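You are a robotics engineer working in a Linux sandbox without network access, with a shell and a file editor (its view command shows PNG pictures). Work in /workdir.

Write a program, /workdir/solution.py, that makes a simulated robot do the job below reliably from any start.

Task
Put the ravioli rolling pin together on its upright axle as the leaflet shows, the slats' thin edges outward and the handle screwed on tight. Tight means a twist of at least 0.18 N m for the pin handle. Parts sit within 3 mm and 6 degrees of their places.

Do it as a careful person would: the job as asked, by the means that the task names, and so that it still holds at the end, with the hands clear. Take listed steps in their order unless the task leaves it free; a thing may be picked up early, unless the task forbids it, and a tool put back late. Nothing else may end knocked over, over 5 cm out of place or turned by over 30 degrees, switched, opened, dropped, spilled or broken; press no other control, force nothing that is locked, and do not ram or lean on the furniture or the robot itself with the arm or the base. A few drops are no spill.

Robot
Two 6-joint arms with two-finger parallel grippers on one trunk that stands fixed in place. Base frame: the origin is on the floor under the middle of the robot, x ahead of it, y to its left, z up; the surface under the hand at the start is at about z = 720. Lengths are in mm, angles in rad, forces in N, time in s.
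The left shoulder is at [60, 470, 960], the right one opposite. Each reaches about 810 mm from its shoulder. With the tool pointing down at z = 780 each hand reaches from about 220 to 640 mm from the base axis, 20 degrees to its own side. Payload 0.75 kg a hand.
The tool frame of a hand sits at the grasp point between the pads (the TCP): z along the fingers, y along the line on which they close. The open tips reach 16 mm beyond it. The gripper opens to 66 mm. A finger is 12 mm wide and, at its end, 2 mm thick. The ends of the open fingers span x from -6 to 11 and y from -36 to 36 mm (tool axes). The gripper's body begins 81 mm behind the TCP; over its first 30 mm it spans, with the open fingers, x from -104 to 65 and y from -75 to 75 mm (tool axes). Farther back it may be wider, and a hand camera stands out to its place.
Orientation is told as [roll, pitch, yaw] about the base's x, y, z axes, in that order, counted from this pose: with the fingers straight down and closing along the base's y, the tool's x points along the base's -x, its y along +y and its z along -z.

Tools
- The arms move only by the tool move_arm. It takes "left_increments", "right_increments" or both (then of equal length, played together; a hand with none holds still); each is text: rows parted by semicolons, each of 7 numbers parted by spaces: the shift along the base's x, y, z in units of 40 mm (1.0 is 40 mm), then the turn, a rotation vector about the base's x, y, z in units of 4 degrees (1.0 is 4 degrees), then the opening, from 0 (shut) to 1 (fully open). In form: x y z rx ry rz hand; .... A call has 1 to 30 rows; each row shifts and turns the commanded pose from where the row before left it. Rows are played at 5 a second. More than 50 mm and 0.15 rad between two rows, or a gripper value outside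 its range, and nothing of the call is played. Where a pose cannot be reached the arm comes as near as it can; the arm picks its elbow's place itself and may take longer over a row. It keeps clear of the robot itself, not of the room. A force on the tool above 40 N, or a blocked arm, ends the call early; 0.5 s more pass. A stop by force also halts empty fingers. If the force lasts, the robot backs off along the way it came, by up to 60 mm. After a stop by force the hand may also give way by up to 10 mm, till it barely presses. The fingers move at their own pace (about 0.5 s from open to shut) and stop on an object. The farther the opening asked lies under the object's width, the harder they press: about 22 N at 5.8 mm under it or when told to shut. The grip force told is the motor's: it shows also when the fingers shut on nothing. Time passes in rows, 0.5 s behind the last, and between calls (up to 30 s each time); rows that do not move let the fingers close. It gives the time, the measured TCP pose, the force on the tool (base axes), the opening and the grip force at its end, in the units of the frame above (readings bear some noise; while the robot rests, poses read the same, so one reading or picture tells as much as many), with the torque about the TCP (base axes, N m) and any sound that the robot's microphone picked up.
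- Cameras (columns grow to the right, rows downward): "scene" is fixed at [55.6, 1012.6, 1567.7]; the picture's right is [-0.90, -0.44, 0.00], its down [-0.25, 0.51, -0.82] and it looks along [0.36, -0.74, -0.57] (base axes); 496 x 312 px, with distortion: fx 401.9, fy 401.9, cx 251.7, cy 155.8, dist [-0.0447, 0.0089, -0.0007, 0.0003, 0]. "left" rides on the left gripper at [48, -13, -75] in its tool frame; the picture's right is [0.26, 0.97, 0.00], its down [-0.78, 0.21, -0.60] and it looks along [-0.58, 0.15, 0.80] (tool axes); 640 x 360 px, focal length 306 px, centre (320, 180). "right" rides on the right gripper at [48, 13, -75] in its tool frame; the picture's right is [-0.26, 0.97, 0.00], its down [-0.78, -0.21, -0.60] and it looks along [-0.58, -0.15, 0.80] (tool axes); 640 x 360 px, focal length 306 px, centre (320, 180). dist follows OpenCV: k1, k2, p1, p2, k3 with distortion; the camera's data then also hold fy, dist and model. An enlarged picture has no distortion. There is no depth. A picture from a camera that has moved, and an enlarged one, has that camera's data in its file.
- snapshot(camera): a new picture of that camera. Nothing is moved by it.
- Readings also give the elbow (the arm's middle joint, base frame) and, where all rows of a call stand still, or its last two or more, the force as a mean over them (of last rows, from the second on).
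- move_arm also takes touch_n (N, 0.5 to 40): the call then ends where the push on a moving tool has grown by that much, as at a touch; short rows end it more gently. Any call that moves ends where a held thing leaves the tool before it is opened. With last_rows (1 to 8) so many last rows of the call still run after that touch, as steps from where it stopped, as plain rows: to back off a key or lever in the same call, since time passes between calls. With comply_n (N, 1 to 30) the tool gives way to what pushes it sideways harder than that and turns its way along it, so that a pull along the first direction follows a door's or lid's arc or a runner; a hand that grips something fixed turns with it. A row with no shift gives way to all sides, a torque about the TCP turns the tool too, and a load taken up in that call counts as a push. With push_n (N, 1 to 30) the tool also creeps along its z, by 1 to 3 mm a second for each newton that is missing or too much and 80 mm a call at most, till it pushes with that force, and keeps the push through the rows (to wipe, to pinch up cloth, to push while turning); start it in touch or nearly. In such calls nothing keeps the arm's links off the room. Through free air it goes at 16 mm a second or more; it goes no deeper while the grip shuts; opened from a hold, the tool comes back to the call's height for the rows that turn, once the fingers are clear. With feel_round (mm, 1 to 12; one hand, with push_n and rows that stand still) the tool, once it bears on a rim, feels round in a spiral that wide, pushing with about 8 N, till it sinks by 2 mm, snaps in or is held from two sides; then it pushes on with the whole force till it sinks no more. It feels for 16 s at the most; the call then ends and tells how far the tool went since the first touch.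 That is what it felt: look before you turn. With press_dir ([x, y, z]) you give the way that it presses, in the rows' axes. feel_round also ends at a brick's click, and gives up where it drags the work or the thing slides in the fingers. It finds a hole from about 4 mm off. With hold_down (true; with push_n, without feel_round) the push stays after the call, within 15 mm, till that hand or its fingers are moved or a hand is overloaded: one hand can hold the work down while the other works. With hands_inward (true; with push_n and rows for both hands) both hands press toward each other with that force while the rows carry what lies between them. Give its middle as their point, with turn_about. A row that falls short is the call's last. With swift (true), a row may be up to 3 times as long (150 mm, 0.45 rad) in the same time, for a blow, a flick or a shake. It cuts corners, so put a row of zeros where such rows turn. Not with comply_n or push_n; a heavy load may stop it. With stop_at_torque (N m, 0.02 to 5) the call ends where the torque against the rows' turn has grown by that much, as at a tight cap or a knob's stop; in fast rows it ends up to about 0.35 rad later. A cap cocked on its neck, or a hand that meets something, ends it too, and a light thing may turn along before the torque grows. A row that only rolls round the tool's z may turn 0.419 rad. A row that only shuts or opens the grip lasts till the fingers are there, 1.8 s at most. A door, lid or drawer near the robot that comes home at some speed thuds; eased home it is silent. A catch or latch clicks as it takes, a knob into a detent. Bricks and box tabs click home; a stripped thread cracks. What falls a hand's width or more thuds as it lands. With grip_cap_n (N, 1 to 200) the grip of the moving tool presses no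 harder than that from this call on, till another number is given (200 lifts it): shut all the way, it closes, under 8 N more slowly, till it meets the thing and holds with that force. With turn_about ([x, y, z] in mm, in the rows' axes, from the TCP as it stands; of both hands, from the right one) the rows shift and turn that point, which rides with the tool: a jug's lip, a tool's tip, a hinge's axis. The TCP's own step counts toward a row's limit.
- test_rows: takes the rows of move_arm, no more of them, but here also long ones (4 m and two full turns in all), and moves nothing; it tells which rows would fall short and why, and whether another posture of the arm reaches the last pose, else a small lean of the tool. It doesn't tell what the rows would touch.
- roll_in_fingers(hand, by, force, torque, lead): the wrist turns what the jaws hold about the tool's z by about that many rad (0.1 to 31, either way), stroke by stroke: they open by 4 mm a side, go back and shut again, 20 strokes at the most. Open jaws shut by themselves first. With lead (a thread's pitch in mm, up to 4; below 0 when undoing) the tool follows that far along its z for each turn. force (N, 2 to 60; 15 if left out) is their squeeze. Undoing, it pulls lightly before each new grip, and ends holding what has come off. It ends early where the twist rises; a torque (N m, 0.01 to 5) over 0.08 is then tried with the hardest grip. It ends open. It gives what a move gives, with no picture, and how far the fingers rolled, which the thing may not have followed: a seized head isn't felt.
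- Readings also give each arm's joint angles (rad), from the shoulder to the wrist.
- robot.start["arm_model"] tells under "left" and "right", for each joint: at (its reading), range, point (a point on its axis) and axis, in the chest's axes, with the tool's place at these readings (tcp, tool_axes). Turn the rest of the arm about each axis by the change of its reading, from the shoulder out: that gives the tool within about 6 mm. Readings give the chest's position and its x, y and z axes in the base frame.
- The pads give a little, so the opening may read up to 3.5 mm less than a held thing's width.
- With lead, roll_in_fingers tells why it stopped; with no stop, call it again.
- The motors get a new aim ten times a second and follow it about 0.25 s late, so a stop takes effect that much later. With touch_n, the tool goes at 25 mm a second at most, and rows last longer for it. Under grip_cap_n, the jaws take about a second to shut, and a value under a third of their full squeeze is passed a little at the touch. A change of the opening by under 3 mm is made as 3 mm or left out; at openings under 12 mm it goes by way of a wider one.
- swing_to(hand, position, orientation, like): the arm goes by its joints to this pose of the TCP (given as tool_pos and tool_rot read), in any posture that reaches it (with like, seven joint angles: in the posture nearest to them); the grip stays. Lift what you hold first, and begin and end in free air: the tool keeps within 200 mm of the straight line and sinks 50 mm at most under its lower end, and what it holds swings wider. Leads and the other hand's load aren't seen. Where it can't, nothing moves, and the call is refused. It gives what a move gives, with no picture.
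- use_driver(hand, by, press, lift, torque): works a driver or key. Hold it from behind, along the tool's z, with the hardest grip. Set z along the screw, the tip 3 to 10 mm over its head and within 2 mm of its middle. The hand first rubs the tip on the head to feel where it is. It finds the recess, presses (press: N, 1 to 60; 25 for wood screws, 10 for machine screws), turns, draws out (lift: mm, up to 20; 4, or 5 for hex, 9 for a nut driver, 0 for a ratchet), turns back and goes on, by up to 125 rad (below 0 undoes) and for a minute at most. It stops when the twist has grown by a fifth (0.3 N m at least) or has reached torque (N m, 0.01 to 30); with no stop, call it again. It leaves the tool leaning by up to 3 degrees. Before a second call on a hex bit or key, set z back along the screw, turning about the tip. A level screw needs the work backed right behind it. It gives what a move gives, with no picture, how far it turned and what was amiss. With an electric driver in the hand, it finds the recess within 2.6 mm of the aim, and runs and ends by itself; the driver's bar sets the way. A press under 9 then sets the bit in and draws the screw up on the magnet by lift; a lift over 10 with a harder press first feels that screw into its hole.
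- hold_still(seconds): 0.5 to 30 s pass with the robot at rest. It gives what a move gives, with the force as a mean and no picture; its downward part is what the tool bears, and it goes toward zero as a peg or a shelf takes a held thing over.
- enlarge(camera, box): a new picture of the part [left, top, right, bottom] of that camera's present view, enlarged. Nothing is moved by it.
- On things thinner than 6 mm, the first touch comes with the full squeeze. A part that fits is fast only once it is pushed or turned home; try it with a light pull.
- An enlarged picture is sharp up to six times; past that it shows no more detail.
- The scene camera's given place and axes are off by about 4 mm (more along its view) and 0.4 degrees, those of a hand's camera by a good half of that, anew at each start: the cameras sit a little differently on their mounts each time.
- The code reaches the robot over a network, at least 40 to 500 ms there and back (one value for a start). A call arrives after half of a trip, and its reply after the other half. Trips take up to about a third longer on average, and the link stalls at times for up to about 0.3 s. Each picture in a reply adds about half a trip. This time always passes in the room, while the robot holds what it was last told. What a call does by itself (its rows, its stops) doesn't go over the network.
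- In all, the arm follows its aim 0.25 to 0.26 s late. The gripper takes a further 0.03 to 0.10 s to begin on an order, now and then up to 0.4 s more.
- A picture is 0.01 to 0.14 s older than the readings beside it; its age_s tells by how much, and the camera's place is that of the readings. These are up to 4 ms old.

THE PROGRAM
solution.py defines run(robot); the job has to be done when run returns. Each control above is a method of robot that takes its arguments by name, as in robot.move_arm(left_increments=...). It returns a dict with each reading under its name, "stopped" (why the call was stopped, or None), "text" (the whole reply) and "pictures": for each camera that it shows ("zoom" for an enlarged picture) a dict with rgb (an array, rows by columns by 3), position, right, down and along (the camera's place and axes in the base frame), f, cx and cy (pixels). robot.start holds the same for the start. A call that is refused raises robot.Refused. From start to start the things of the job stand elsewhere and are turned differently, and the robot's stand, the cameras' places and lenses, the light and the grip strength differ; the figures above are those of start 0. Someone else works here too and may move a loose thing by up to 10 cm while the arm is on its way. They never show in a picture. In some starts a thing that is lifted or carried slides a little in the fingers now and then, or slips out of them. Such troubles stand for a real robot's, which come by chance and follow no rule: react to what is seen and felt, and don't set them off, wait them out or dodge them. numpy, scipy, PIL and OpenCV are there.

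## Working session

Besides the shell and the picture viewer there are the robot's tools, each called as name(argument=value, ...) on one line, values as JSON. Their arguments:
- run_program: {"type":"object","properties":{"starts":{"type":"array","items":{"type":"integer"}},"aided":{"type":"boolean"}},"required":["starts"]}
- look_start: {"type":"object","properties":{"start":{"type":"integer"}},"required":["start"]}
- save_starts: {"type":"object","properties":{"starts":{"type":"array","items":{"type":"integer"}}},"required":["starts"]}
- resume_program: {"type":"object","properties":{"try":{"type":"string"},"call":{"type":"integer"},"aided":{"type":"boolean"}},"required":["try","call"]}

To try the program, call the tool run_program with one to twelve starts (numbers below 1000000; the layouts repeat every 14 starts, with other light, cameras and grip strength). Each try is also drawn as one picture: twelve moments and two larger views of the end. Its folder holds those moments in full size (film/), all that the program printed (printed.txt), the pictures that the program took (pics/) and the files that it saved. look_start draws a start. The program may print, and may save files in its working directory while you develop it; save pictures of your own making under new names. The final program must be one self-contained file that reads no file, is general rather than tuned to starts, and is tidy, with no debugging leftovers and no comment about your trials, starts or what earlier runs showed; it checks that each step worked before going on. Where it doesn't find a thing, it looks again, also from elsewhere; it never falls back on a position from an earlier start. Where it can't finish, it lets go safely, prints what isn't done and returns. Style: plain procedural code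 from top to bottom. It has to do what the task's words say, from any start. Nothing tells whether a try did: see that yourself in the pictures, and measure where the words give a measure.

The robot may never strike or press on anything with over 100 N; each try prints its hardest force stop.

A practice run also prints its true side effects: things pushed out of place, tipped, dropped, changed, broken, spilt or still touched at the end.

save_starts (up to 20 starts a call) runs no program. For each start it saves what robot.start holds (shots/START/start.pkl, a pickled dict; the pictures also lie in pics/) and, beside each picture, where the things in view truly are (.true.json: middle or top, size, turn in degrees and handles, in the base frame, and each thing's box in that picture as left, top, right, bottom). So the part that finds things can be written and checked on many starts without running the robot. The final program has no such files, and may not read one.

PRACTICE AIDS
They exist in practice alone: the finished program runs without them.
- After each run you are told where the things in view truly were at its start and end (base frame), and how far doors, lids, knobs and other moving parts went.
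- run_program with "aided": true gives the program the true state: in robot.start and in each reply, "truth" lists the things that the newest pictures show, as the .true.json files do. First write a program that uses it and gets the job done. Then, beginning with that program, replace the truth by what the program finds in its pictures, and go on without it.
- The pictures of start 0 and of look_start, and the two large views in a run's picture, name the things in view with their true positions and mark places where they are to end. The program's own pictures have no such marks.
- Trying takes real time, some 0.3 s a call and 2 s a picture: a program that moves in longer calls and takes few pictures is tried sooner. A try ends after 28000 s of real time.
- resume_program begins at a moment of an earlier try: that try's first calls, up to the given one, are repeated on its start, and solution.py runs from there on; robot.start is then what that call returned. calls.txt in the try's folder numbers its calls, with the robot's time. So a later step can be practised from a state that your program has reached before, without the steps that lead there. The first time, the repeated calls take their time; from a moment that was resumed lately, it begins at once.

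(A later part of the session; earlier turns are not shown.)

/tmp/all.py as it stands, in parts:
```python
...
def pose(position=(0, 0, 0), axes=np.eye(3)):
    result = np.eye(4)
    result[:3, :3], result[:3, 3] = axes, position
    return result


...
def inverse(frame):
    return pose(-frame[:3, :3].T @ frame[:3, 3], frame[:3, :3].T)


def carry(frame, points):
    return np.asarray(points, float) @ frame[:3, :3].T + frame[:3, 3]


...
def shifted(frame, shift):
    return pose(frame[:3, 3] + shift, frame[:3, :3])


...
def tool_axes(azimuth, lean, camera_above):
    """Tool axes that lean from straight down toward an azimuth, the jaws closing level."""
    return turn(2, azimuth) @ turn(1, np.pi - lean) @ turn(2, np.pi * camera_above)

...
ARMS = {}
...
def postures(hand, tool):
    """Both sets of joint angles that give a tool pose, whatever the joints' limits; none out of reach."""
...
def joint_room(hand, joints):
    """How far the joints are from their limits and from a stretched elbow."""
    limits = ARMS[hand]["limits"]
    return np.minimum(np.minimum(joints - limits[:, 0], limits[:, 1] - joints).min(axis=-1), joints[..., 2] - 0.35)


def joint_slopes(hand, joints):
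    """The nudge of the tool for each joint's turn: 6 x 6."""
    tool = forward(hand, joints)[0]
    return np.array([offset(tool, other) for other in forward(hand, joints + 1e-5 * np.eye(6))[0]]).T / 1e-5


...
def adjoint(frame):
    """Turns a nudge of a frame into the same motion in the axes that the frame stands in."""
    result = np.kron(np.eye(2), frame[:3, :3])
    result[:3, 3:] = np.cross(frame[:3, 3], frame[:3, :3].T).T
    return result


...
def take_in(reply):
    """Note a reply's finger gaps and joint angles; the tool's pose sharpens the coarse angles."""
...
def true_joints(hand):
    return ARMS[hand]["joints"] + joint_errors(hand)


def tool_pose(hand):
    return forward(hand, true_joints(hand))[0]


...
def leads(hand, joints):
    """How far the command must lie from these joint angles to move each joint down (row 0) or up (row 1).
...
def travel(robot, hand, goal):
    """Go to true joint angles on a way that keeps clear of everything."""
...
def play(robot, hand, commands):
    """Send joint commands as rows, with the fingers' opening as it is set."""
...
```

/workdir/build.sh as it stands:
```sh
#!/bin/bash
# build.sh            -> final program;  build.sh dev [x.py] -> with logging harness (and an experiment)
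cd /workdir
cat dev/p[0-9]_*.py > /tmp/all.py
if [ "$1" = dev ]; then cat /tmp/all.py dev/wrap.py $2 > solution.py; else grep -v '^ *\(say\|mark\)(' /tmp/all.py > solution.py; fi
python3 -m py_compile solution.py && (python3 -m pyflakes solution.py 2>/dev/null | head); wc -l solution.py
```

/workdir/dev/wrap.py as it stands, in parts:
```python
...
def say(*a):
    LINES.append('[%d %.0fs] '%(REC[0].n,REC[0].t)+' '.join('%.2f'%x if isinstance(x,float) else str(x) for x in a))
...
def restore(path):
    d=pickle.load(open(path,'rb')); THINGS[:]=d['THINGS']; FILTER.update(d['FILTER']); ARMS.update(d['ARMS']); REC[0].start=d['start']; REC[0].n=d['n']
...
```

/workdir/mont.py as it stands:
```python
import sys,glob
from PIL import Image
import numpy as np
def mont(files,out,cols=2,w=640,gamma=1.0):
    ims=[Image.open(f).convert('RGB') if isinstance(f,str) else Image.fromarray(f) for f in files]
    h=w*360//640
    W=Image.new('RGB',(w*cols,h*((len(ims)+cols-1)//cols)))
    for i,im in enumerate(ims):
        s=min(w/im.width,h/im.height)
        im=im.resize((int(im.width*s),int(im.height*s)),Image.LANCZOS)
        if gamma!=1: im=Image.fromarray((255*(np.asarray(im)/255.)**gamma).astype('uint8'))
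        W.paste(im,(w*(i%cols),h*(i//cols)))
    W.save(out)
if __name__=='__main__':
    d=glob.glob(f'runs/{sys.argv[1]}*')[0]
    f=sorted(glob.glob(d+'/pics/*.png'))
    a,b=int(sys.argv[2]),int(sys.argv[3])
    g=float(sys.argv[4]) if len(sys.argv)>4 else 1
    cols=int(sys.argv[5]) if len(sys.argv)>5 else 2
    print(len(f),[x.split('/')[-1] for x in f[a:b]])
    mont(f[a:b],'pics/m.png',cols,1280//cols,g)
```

resume_program(try="012_start0", call=522)

```text
start 0: the program ran to its end; ended at 921 s after 29 calls; force stops 0; side effects: none; picture: runs/014_start0/film.png
truly, at the start (base frame, mm): notched disc middle [579.0, -175.0, 724.0], turned 169.0 degrees; spacer sleeve middle [251.0, 324.0, 740.0], turned 158.0 degrees; notched disc middle [343.0, -105.0, 724.0], turned 101.0 degrees; spacer sleeve middle [562.0, 340.0, 740.0], turned -32.0 degrees; notched disc middle [329.0, -289.0, 724.0], turned -2.0 degrees; spacer sleeve middle [676.0, 270.0, 740.0], turned 97.0 degrees; notched disc middle [476.0, -106.0, 724.0], turned -47.0 degrees; long slat middle [477.0, 208.0, 804.0], turned -180.0 degrees; long slat middle [533.0, 208.0, 804.0], turned -180.0 degrees; long slat middle [477.0, 152.0, 804.0], turned -180.0 degrees; long slat middle [533.0, 152.0, 804.0], turned -180.0 degrees; end collar middle [670.0, 119.0, 724.0], turned 34.0 degrees; pin handle middle [351.0, 142.0, 734.0], turned 177.0 degrees; pin axle middle [535.0, 20.0, 859.0], turned -90.0 degrees; slat holder middle [505.0, 180.0, 747.0], turned -90.0 degrees
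truly, at the end (base frame, mm): notched disc middle [535.0, 20.0, 964.0], turned 151.0 degrees; spacer sleeve middle [535.0, 20.0, 892.0], turned 4.0 degrees; notched disc middle [535.0, 20.0, 820.0], turned 152.0 degrees; spacer sleeve middle [536.0, 19.0, 844.0], turned 14.0 degrees; notched disc middle [535.0, 20.0, 916.0], turned -28.0 degrees; spacer sleeve middle [535.0, 20.0, 940.0], turned 41.0 degrees; notched disc middle [535.0, 20.0, 868.0], turned -28.0 degrees; long slat middle [477.0, 208.0, 804.0], turned -180.0 degrees; long slat middle [533.0, 208.0, 804.0], turned -180.0 degrees; long slat middle [477.0, 152.0, 804.0], turned -180.0 degrees; long slat middle [533.0, 152.0, 804.0], turned -180.0 degrees; end collar middle [670.0, 119.0, 724.0], turned 34.0 degrees; pin handle middle [351.0, 142.0, 734.0], turned 177.0 degrees; pin axle middle [535.0, 20.0, 859.0], turned -118.0 degrees; slat holder middle [505.0, 180.0, 747.0], turned -90.0 degrees; leaflet middle [829.0, 121.0, 853.0], turned -90.0 degrees
[544 908s] -80 [-0.6  0.5 -0.3 -0.2 -0.3  0.8] [-8.1, 2.6, 1.4] [0.01, 0.0, 0.12] 56.70
[546 913s] -90 [-1.   0.9 -0.6 -0.1 -0.2  0.5] [-10.3, 5.6, 0.2] [-0.07, -0.02, 0.07] 56.70
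[551 920s] cpu 0.87
```

```bash
cd /workdir
cat > dev/x4.py <<'E'
SCATTER=np.array([1.3,1.8,3.5,4,3.5,4])*1e-3
def misses(hand,goal,point,W):
    tool=tool_pose(hand); P=carry(tool,point)
    m=np.r_[carry(goal,point)-P, Rotation.from_matrix(goal[:3,:3]@tool[:3,:3].T).as_rotvec()]
    S=adjoint(shifted(tool,-P))@joint_slopes(hand,true_joints(hand))
    return m*W,S*W[:,None]
def dev_run(robot):
    restore('/workdir/runs/012_start0/state_h244.pkl'); A=ARMS['left']; rng=np.random.default_rng(1)
    W=np.array([1,1,.3,30,30,30.])
    for az,lean,z,point in ((-80,1.1,1130,None),(-20,.7,1020,np.array([0,0,11.]))):
        tool=pose([505,40,z],tool_axes(np.radians(az),lean,True))
        if point is None: point=carry(inverse(tool),tool[:3,3]-[0,0,140])
        q=max(postures('left',tool),key=lambda q:joint_room('left',q)); travel(robot,'left',q); say(q*1e3)
        for method in ('subset','dither'):
            A['learnt'][:]=0
            for trial in range(7):
                goal=shifted(tool,rng.normal(size=3)*4); out=[]
                for k in range(6):
                    m,S=misses('left',goal,point,W); out.append(np.hypot(*m[:2]))
                    if k==5: break
                    if method=='subset':
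                        best=None
                        for use in itertools.product((0,1),repeat=6):
                            T=S*use; d=np.linalg.solve(T.T@T+np.eye(6)*15**2,T.T@m); c=((m-T@d)**2).sum()+((T*SCATTER)**2).sum()*.6
                            if best is None or c<best[0]: best=(c,d)
                        d=best[1]
                        if not d.any(): take_in(robot.hold_still(seconds=.5)); continue
                        tgt=A['joints']+d; L=leads('left',tgt); lead=A['command']-A['joints']
                        lead[:2]=L.mean(0)[:2]
                        c=np.where(d==0,A['joints']+lead,tgt+np.where(d>0,L[1],L[0])); c2=c.copy(); c2[:2]=(tgt+L.mean(0))[:2]
                        play(robot,'left',np.array([c,c,c,c2]))
                        A['learnt']+=np.array([np.where(d<0,.7,.2),np.where(d>0,.7,.2)])*(d!=0)*(tgt-A['joints'])
                    else:
                        d=np.linalg.solve(S.T@S+np.eye(6)*15**2,S.T@m); tgt=A['joints']+d; L=leads('left',tgt)
                        amp=np.array([6,13,8,6,4.5,6])*1e-3
                        play(robot,'left',np.array([tgt+L.mean(0)+amp*s for s in (1.8,-1.6,1.45,-1.3,1.15,-1,.85,-.7,.5,-.25,0)]))
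                        A['learnt']+=.7*(tgt-A['joints'])
                take_in(robot.hold_still(seconds=1)); m,S=misses('left',goal,point,W)
                say(method,np.array(out),'later',float(np.hypot(*m[:2])),m[2:]/W[2:]*[1,57,57,57],(A['learnt']*1e3).round().astype(int).tolist())
E
./build.sh dev dev/x4.py
```

```text
1494 solution.py
```

resume_program(try="012_start0", call=522)

```text
start 0: the program ran to its end; ended at 1297 s after 179 calls; force stops 0; side effects: none; picture: runs/015_start0/film.png
truly, at the start (base frame, mm): notched disc middle [579.0, -175.0, 724.0], turned 169.0 degrees; spacer sleeve middle [251.0, 324.0, 740.0], turned 158.0 degrees; notched disc middle [343.0, -105.0, 724.0], turned 101.0 degrees; spacer sleeve middle [562.0, 340.0, 740.0], turned -32.0 degrees; notched disc middle [329.0, -289.0, 724.0], turned -2.0 degrees; spacer sleeve middle [676.0, 270.0, 740.0], turned 97.0 degrees; notched disc middle [476.0, -106.0, 724.0], turned -47.0 degrees; long slat middle [477.0, 208.0, 804.0], turned -180.0 degrees; long slat middle [533.0, 208.0, 804.0], turned -180.0 degrees; long slat middle [477.0, 152.0, 804.0], turned -180.0 degrees; long slat middle [533.0, 152.0, 804.0], turned -180.0 degrees; end collar middle [670.0, 119.0, 724.0], turned 34.0 degrees; pin handle middle [351.0, 142.0, 734.0], turned 177.0 degrees; pin axle middle [535.0, 20.0, 859.0], turned -90.0 degrees; slat holder middle [505.0, 180.0, 747.0], turned -90.0 degrees
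truly, at the end (base frame, mm): notched disc middle [535.0, 20.0, 964.0], turned 179.0 degrees; spacer sleeve middle [535.0, 20.0, 892.0], turned 31.0 degrees; notched disc middle [535.0, 20.0, 820.0], turned 178.0 degrees; spacer sleeve middle [535.0, 20.0, 844.0], turned 41.0 degrees; notched disc middle [535.0, 20.0, 916.0], turned -1.0 degrees; spacer sleeve middle [535.0, 20.0, 940.0], turned 68.0 degrees; notched disc middle [535.0, 20.0, 868.0], turned -1.0 degrees; long slat middle [477.0, 208.0, 804.0], turned -180.0 degrees; long slat middle [533.0, 208.0, 804.0], turned -180.0 degrees; long slat middle [477.0, 152.0, 804.0], turned -180.0 degrees; long slat middle [533.0, 152.0, 804.0], turned -180.0 degrees; end collar middle [670.0, 119.0, 724.0], turned 34.0 degrees; pin handle middle [351.0, 142.0, 734.0], turned 177.0 degrees; pin axle middle [535.0, 20.0, 859.0], turned -91.0 degrees; slat holder middle [505.0, 180.0, 747.0], turned -90.0 degrees; leaflet middle [829.0, 121.0, 853.0], turned -90.0 degrees
[695 1279s] dither [3.5 2.8 1.6 1.3 0.7 1.8] later 1.57 [ 1.2 -0.3  0.1 -0.1] [[0, 3, -1, 1, -2, 1], [0, 3, -1, 1, -2, 1]]
[701 1297s] dither [6.5 0.8 2.3 0.6 1.9 2.8] later 2.57 [-1.6  0.5  0.2  0.2] [[-4, 1, 1, 0, 2, 0], [-4, 1, 1, 0, 2, 0]]
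[701 1297s] cpu 0.76
```

```bash
cd /workdir && cat runs/015_start0/say.txt
```

```text
[528 880s] [ 551.4  459.1 1051.   938.2  972.7 2014.3]
[534 891s] subset [4.1 4.5 0.4 0.4 1.  1.7] later 1.39 [ 0.7 -0.  -0.4 -0. ] [[-2, 0, 0, 0, -1, -8], [-1, 1, 0, 0, -4, -6]]
[540 902s] subset [5.9 1.5 0.8 1.1 1.2 1.2] later 0.71 [-0.  -0.1 -0.   0.8] [[-2, 2, -1, 0, -1, -2], [2, 1, -5, 0, -4, 3]]
[546 913s] subset [3.  0.3 1.4 1.4 0.8 0.1] later 0.15 [-0.3  0.3 -0.1  0.1] [[-2, 5, -1, 0, 1, 3], [2, 7, -5, 0, -3, 4]]
[552 924s] subset [3.9 0.3 0.1 1.1 1.2 0.5] later 0.47 [-0.9  0.6 -0.1 -0.2] [[-2, 2, 1, 0, 1, 3], [2, 3, -4, 0, -3, 1]]
[558 935s] subset [4.3 0.8 3.  1.3 0.2 2.8] later 2.83 [-0.8  0.1  0.5  0.3] [[-2, 6, 0, 0, -2, -3], [0, 5, -8, 0, -4, -1]]
[564 946s] subset [2.7 1.1 0.4 0.9 1.6 1.5] later 1.55 [1.  0.2 0.7 0.1] [[-3, 1, 0, 0, 1, -4], [0, 0, -8, 0, -3, -6]]
[570 957s] subset [6.2 1.6 2.  1.2 1.2 1.4] later 1.32 [-2.8  0.5 -0.1 -0. ] [[-2, 7, -4, 0, 1, 3], [3, 5, -9, 0, -1, 3]]
[576 975s] dither [6.5 2.3 0.8 1.1 0.8 1.7] later 1.56 [ 3.7 -0.2 -0.1 -0.3] [[-1, 0, -5, 0, 0, 0], [-1, 0, -5, 0, 0, 0]]
[582 993s] dither [17.6  2.1  1.   0.3  0.5  0.2] later 0.15 [ 0.  -0.1 -0.   0.1] [[1, 2, -4, -3, -2, 3], [1, 2, -4, -3, -2, 3]]
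[588 1011s] dither [12.4  1.8  1.4  2.2  1.4  0.9] later 1.17 [ 2.1 -0.1 -0.3 -0.2] [[-2, 0, 0, -3, 0, -1], [-2, 0, 0, -3, 0, -1]]
[594 1029s] dither [11.6  1.2  0.5  1.8  1.1  1.9] later 1.82 [ 0.2  0.3 -0.1  0.1] [[0, 2, 3, -1, -5, -1], [0, 2, 3, -1, -5, -1]]
[600 1048s] dither [8.  2.7 2.4 1.2 0.7 0.8] later 0.91 [ 4.3 -0.1 -0.3 -0.1] [[-1, -6, 4, -1, -2, -1], [-1, -6, 4, -1, -2, -1]]
[606 1066s] dither [14.4  1.8  3.6  1.5  1.5  0.6] later 0.60 [ 0.3 -0.1 -0.  -0.1] [[-3, 5, -3, -1, 1, 0], [-3, 5, -3, -1, 1, 0]]
[612 1084s] dither [2.8 1.1 1.6 0.7 1.5 1.2] later 1.08 [-0.6  0.1 -0.1 -0. ] [[-2, -1, -3, -2, 0, -1], [-2, -1, -3, -2, 0, -1]]
[617 1093s] [  872.1   534.2  1086.6  -412.2   932.8 -2471.4]
[623 1104s] subset [5.5 1.4 0.8 0.5 0.6 0.8] later 0.83 [-0.3  0.2  0.3  0.6] [[0, 1, 0, 2, -2, -1], [0, 0, 0, 1, -1, -1]]
[629 1115s] subset [3.2 1.5 0.9 1.5 0.9 0.7] later 0.66 [ 0.  -0.1  0.2 -0.2] [[0, 3, 0, 0, 2, 0], [0, 4, 0, -1, 0, 1]]
[635 1126s] subset [4.6 1.2 0.5 1.2 0.9 0.3] later 0.39 [-1.3 -0.1  0.7 -0.2] [[0, 2, 0, 1, 4, 0], [0, 4, 0, 0, 6, -2]]
[641 1136s] subset [6.  1.7 0.3 0.3 0.3 0.4] later 0.53 [ 0.7 -0.1 -0.  -0.1] [[1, 1, -1, 1, 4, 1], [1, 4, -4, -1, 6, -1]]
[647 1147s] subset [10.   1.7  0.5  1.1  0.5  0.5] later 0.64 [-0.7 -0.   0.5 -0.2] [[1, 0, 2, 1, 1, 1], [1, 2, -3, -4, -3, -1]]
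[653 1158s] subset [3.6 1.1 0.8 0.7 2.1 1.5] later 1.35 [-2.   0.  -0.4  0.1] [[1, 2, 2, 2, 2, 0], [1, 6, -2, -2, 1, -1]]
[659 1169s] subset [4.7 1.1 0.6 0.6 0.6 1.3] later 1.00 [-1.  -0.9 -0.2 -0.8] [[1, -2, 2, 3, -6, 1], [1, 5, -2, -2, -1, 0]]
[665 1188s] dither [4.4 1.4 1.5 1.5 1.5 0.7] later 1.55 [-0.1  0.1 -0.1  0.1] [[-4, -1, -3, 4, -1, -4], [-4, -1, -3, 4, -1, -4]]
[671 1206s] dither [7.2 0.8 0.2 1.1 1.9 2.1] later 1.53 [-1.4  0.2  0.1  0. ] [[-3, -2, 3, 2, -1, -1], [-3, -2, 3, 2, -1, -1]]
[677 1224s] dither [3.3 1.3 2.3 1.4 1.4 0.9] later 1.24 [-3.   0.3  0.4 -0.1] [[1, -2, 7, 2, -5, 0], [1, -2, 7, 2, -5, 0]]
[683 1243s] dither [5.5 2.4 2.3 3.  1.8 0.8] later 0.66 [-0.3  0.3  0.   0. ] [[-3, -6, 5, 0, -2, 2], [-3, -6, 5, 0, -2, 2]]
[689 1261s] dither [8.1 2.7 2.8 1.7 1.2 1.3] later 1.21 [-1.9  0.2 -0.   0.1] [[-1, -8, 11, -1, -4, 3], [-1, -8, 11, -1, -4, 3]]
[695 1279s] dither [3.5 2.8 1.6 1.3 0.7 1.8] later 1.57 [ 1.2 -0.3  0.1 -0.1] [[0, 3, -1, 1, -2, 1], [0, 3, -1, 1, -2, 1]]
[701 1297s] dither [6.5 0.8 2.3 0.6 1.9 2.8] later 2.57 [-1.6  0.5  0.2  0.2] [[-4, 1, 1, 0, 2, 0], [-4, 1, 1, 0, 2, 0]]
[701 1297s] cpu 0.76
```

```bash
cd /workdir && grep -E "lower|touch|seat |gap|TROUBLE|direct" runs/012_start0/say.txt | cut -c1-170; cat v.py; cat dev/viz.py
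```

```text
[21 38s] direct disc 4.00 [ 343.7 -104.3  724. ]
[27 46s] TROUBLE the disc is not where it was
[35 61s] direct disc 3.76 [394.9 -95.9 724. ]
[49 83s] gap disc 56.70 22.30
[51 85s] seat 1.84 70.55 [ 0.9  0.7  0.7 -0.5  1.2 -2.4]
[96 158s] lower 222 [-1.3 -1.   1.1] [-0.1  0.1 -0.2] [2.1, -1.5, 3.9]
[97 162s] lower 170.55 [-1.1  0.1 -0.2] [-0.2  0.1 -0.5] [1.5, -1.1, 2.9]
[101 168s] direct sleeve 4.74 [563.7 343.6 740. ]
[121 203s] gap sleeve 27.10 21.80
[123 206s] seat 2.16 0.00 [ 0.9  0.7  0.8 -0.6  1.1 -2.3]
[157 262s] lower 238 [0.8 0.2 3.2] [-0.2  0.   0.2] [2.3, -0.4, 2.7]
[158 269s] lower 124.00 [-1.6 -1.   3.4] [-0.2 -0.1 -0.4] [1.6, -1.1, 3.7]
[162 275s] direct disc 3.66 [ 475.2 -103.6  723.9]
[180 304s] gap disc 56.70 21.60
[182 307s] seat 2.02 13.27 [ 0.9  0.7  0.8 -0.4  1.1 -2.4]
[216 363s] lower 222 [-1.6  1.1 -1.1] [ 0.2 -0.  -0.5] [1.1, -0.3, 3.2]
[217 367s] lower 161.27 [-0.9  0.9 -0.8] [-0.1  0.2 -0.5] [0.7, -1.9, 3.6]
[221 373s] direct sleeve 4.84 [250.4 327.7 740.1]
[235 398s] gap sleeve 27.30 21.70
[237 400s] seat 2.22 0.00 [ 0.9  0.6  1.  -0.4  0.9 -2.6]
[252 427s] lower 238 [-0.6 -1.3 -1.5] [-0.1  0.1  0.1] [-4.2, 3.3, 1.5]
[253 431s] lower 172.00 [ 0.  -0.2  2.6] [ 0.3 -0.  -0.3] [1.8, -2.5, 4.7]
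[257 437s] direct disc 0.00 [ 577.7 -172.6  724. ]
[271 461s] gap disc 56.70 21.80
[279 474s] touch 0.54
[287 487s] direct disc 4.39 [350.9  35.8 724. ]
[302 512s] gap disc 56.70 21.80
[304 515s] seat 2.25 0.00 [ 0.9  0.7  0.7 -0.5  1.2 -2.3]
[342 577s] lower 222 [ 1.4 -1.9  5.2] [-0.4 -0.6 -0.1] [2.1, -1.9, 3.1]
[343 580s] lower 196.00 [ 0.9 -2.2  4.7] [-0.6 -0.3 -0.1] [2.8, -3.1, 3.6]
[347 586s] direct sleeve 4.77 [675.5 272.8 740.1]
[378 638s] gap sleeve 27.10 21.90
[380 640s] seat 2.24 0.00 [0.7 0.7 0.7 0.2 1.2 2.7]
[399 672s] lower 238 [ 0.3  0.4 -0.6] [ 0.1  0.2 -0. ] [2.1, -1.5, 3.1]
[400 675s] lower 220.00 [ 2.9 -0.4  3.1] [-0.2 -0.6  0.3] [7.9, -6.7, 7.4]
[404 681s] direct disc 0.00 [ 577.3 -173.   724. ]
[426 717s] gap disc 56.70 21.40
[433 728s] touch -0.74
[439 739s] direct disc 4.88 [367.9  20.2 723.9]
[450 756s] gap disc 56.70 22.30
[452 759s] seat 2.25 0.00 [ 0.8  0.6  0.9 -0.3  1.  -2.6]
[488 815s] lower 244.00 [-4.  -4.5 14.5] [-1.8  1.1 -0.5] [4.2, -4.9, 10.1]
[517 861s] lower 244.00 [-1.2 -0.8  2.3] [-0.3  0.2 -0.2] [4.0, -3.4, 5.2]
[518 863s] lower 244.00 [-1.9 -0.6  2. ] [-0.5  0.5 -0. ] [4.0, -4.2, 4.9]
import sys,glob
from mont import mont
d=sorted(glob.glob('runs/%s*'%sys.argv[1]))[-1]
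a,b=int(sys.argv[2]),int(sys.argv[3]); cols=int(sys.argv[4]) if len(sys.argv)>4 else 2
f=[x for x in sorted(glob.glob(d+'/v*.jpg')) if a<=int(x[-8:-4])<=b]
print([x[-8:-4] for x in f]); mont(f,'pics/m.png',cols,min(640,1440//cols))
import json,glob,pickle,sys,time
from PIL import Image
def load(path):
    c=json.load(open(path.replace('.png','.json'))); c['rgb']=np.asarray(Image.open(path).convert('RGB')); return c
def draw(view,items,scale=1,gamma=.7,img=None):
    im=(255*np.clip(view['rgb'],0,1)**gamma).astype('uint8') if img is None else img
    if img is None and scale!=1: im=cv2.resize(im,None,fx=scale,fy=scale,interpolation=cv2.INTER_CUBIC)
    for k,(shape,frame,col) in enumerate(items):
        p,a,r=outline(view,shape,frame,count=400)
        for u in (project(view,carry(frame,p))+.5)*scale-.5: cv2.circle(im,(int(round(u[0]*16)),int(round(u[1]*16))),8,col,-1,cv2.LINE_AA,4)
    return im
np.set_printoptions(precision=2,suppress=True,linewidth=200)
sys.path.insert(0,'/workdir')
from mont import mont
```

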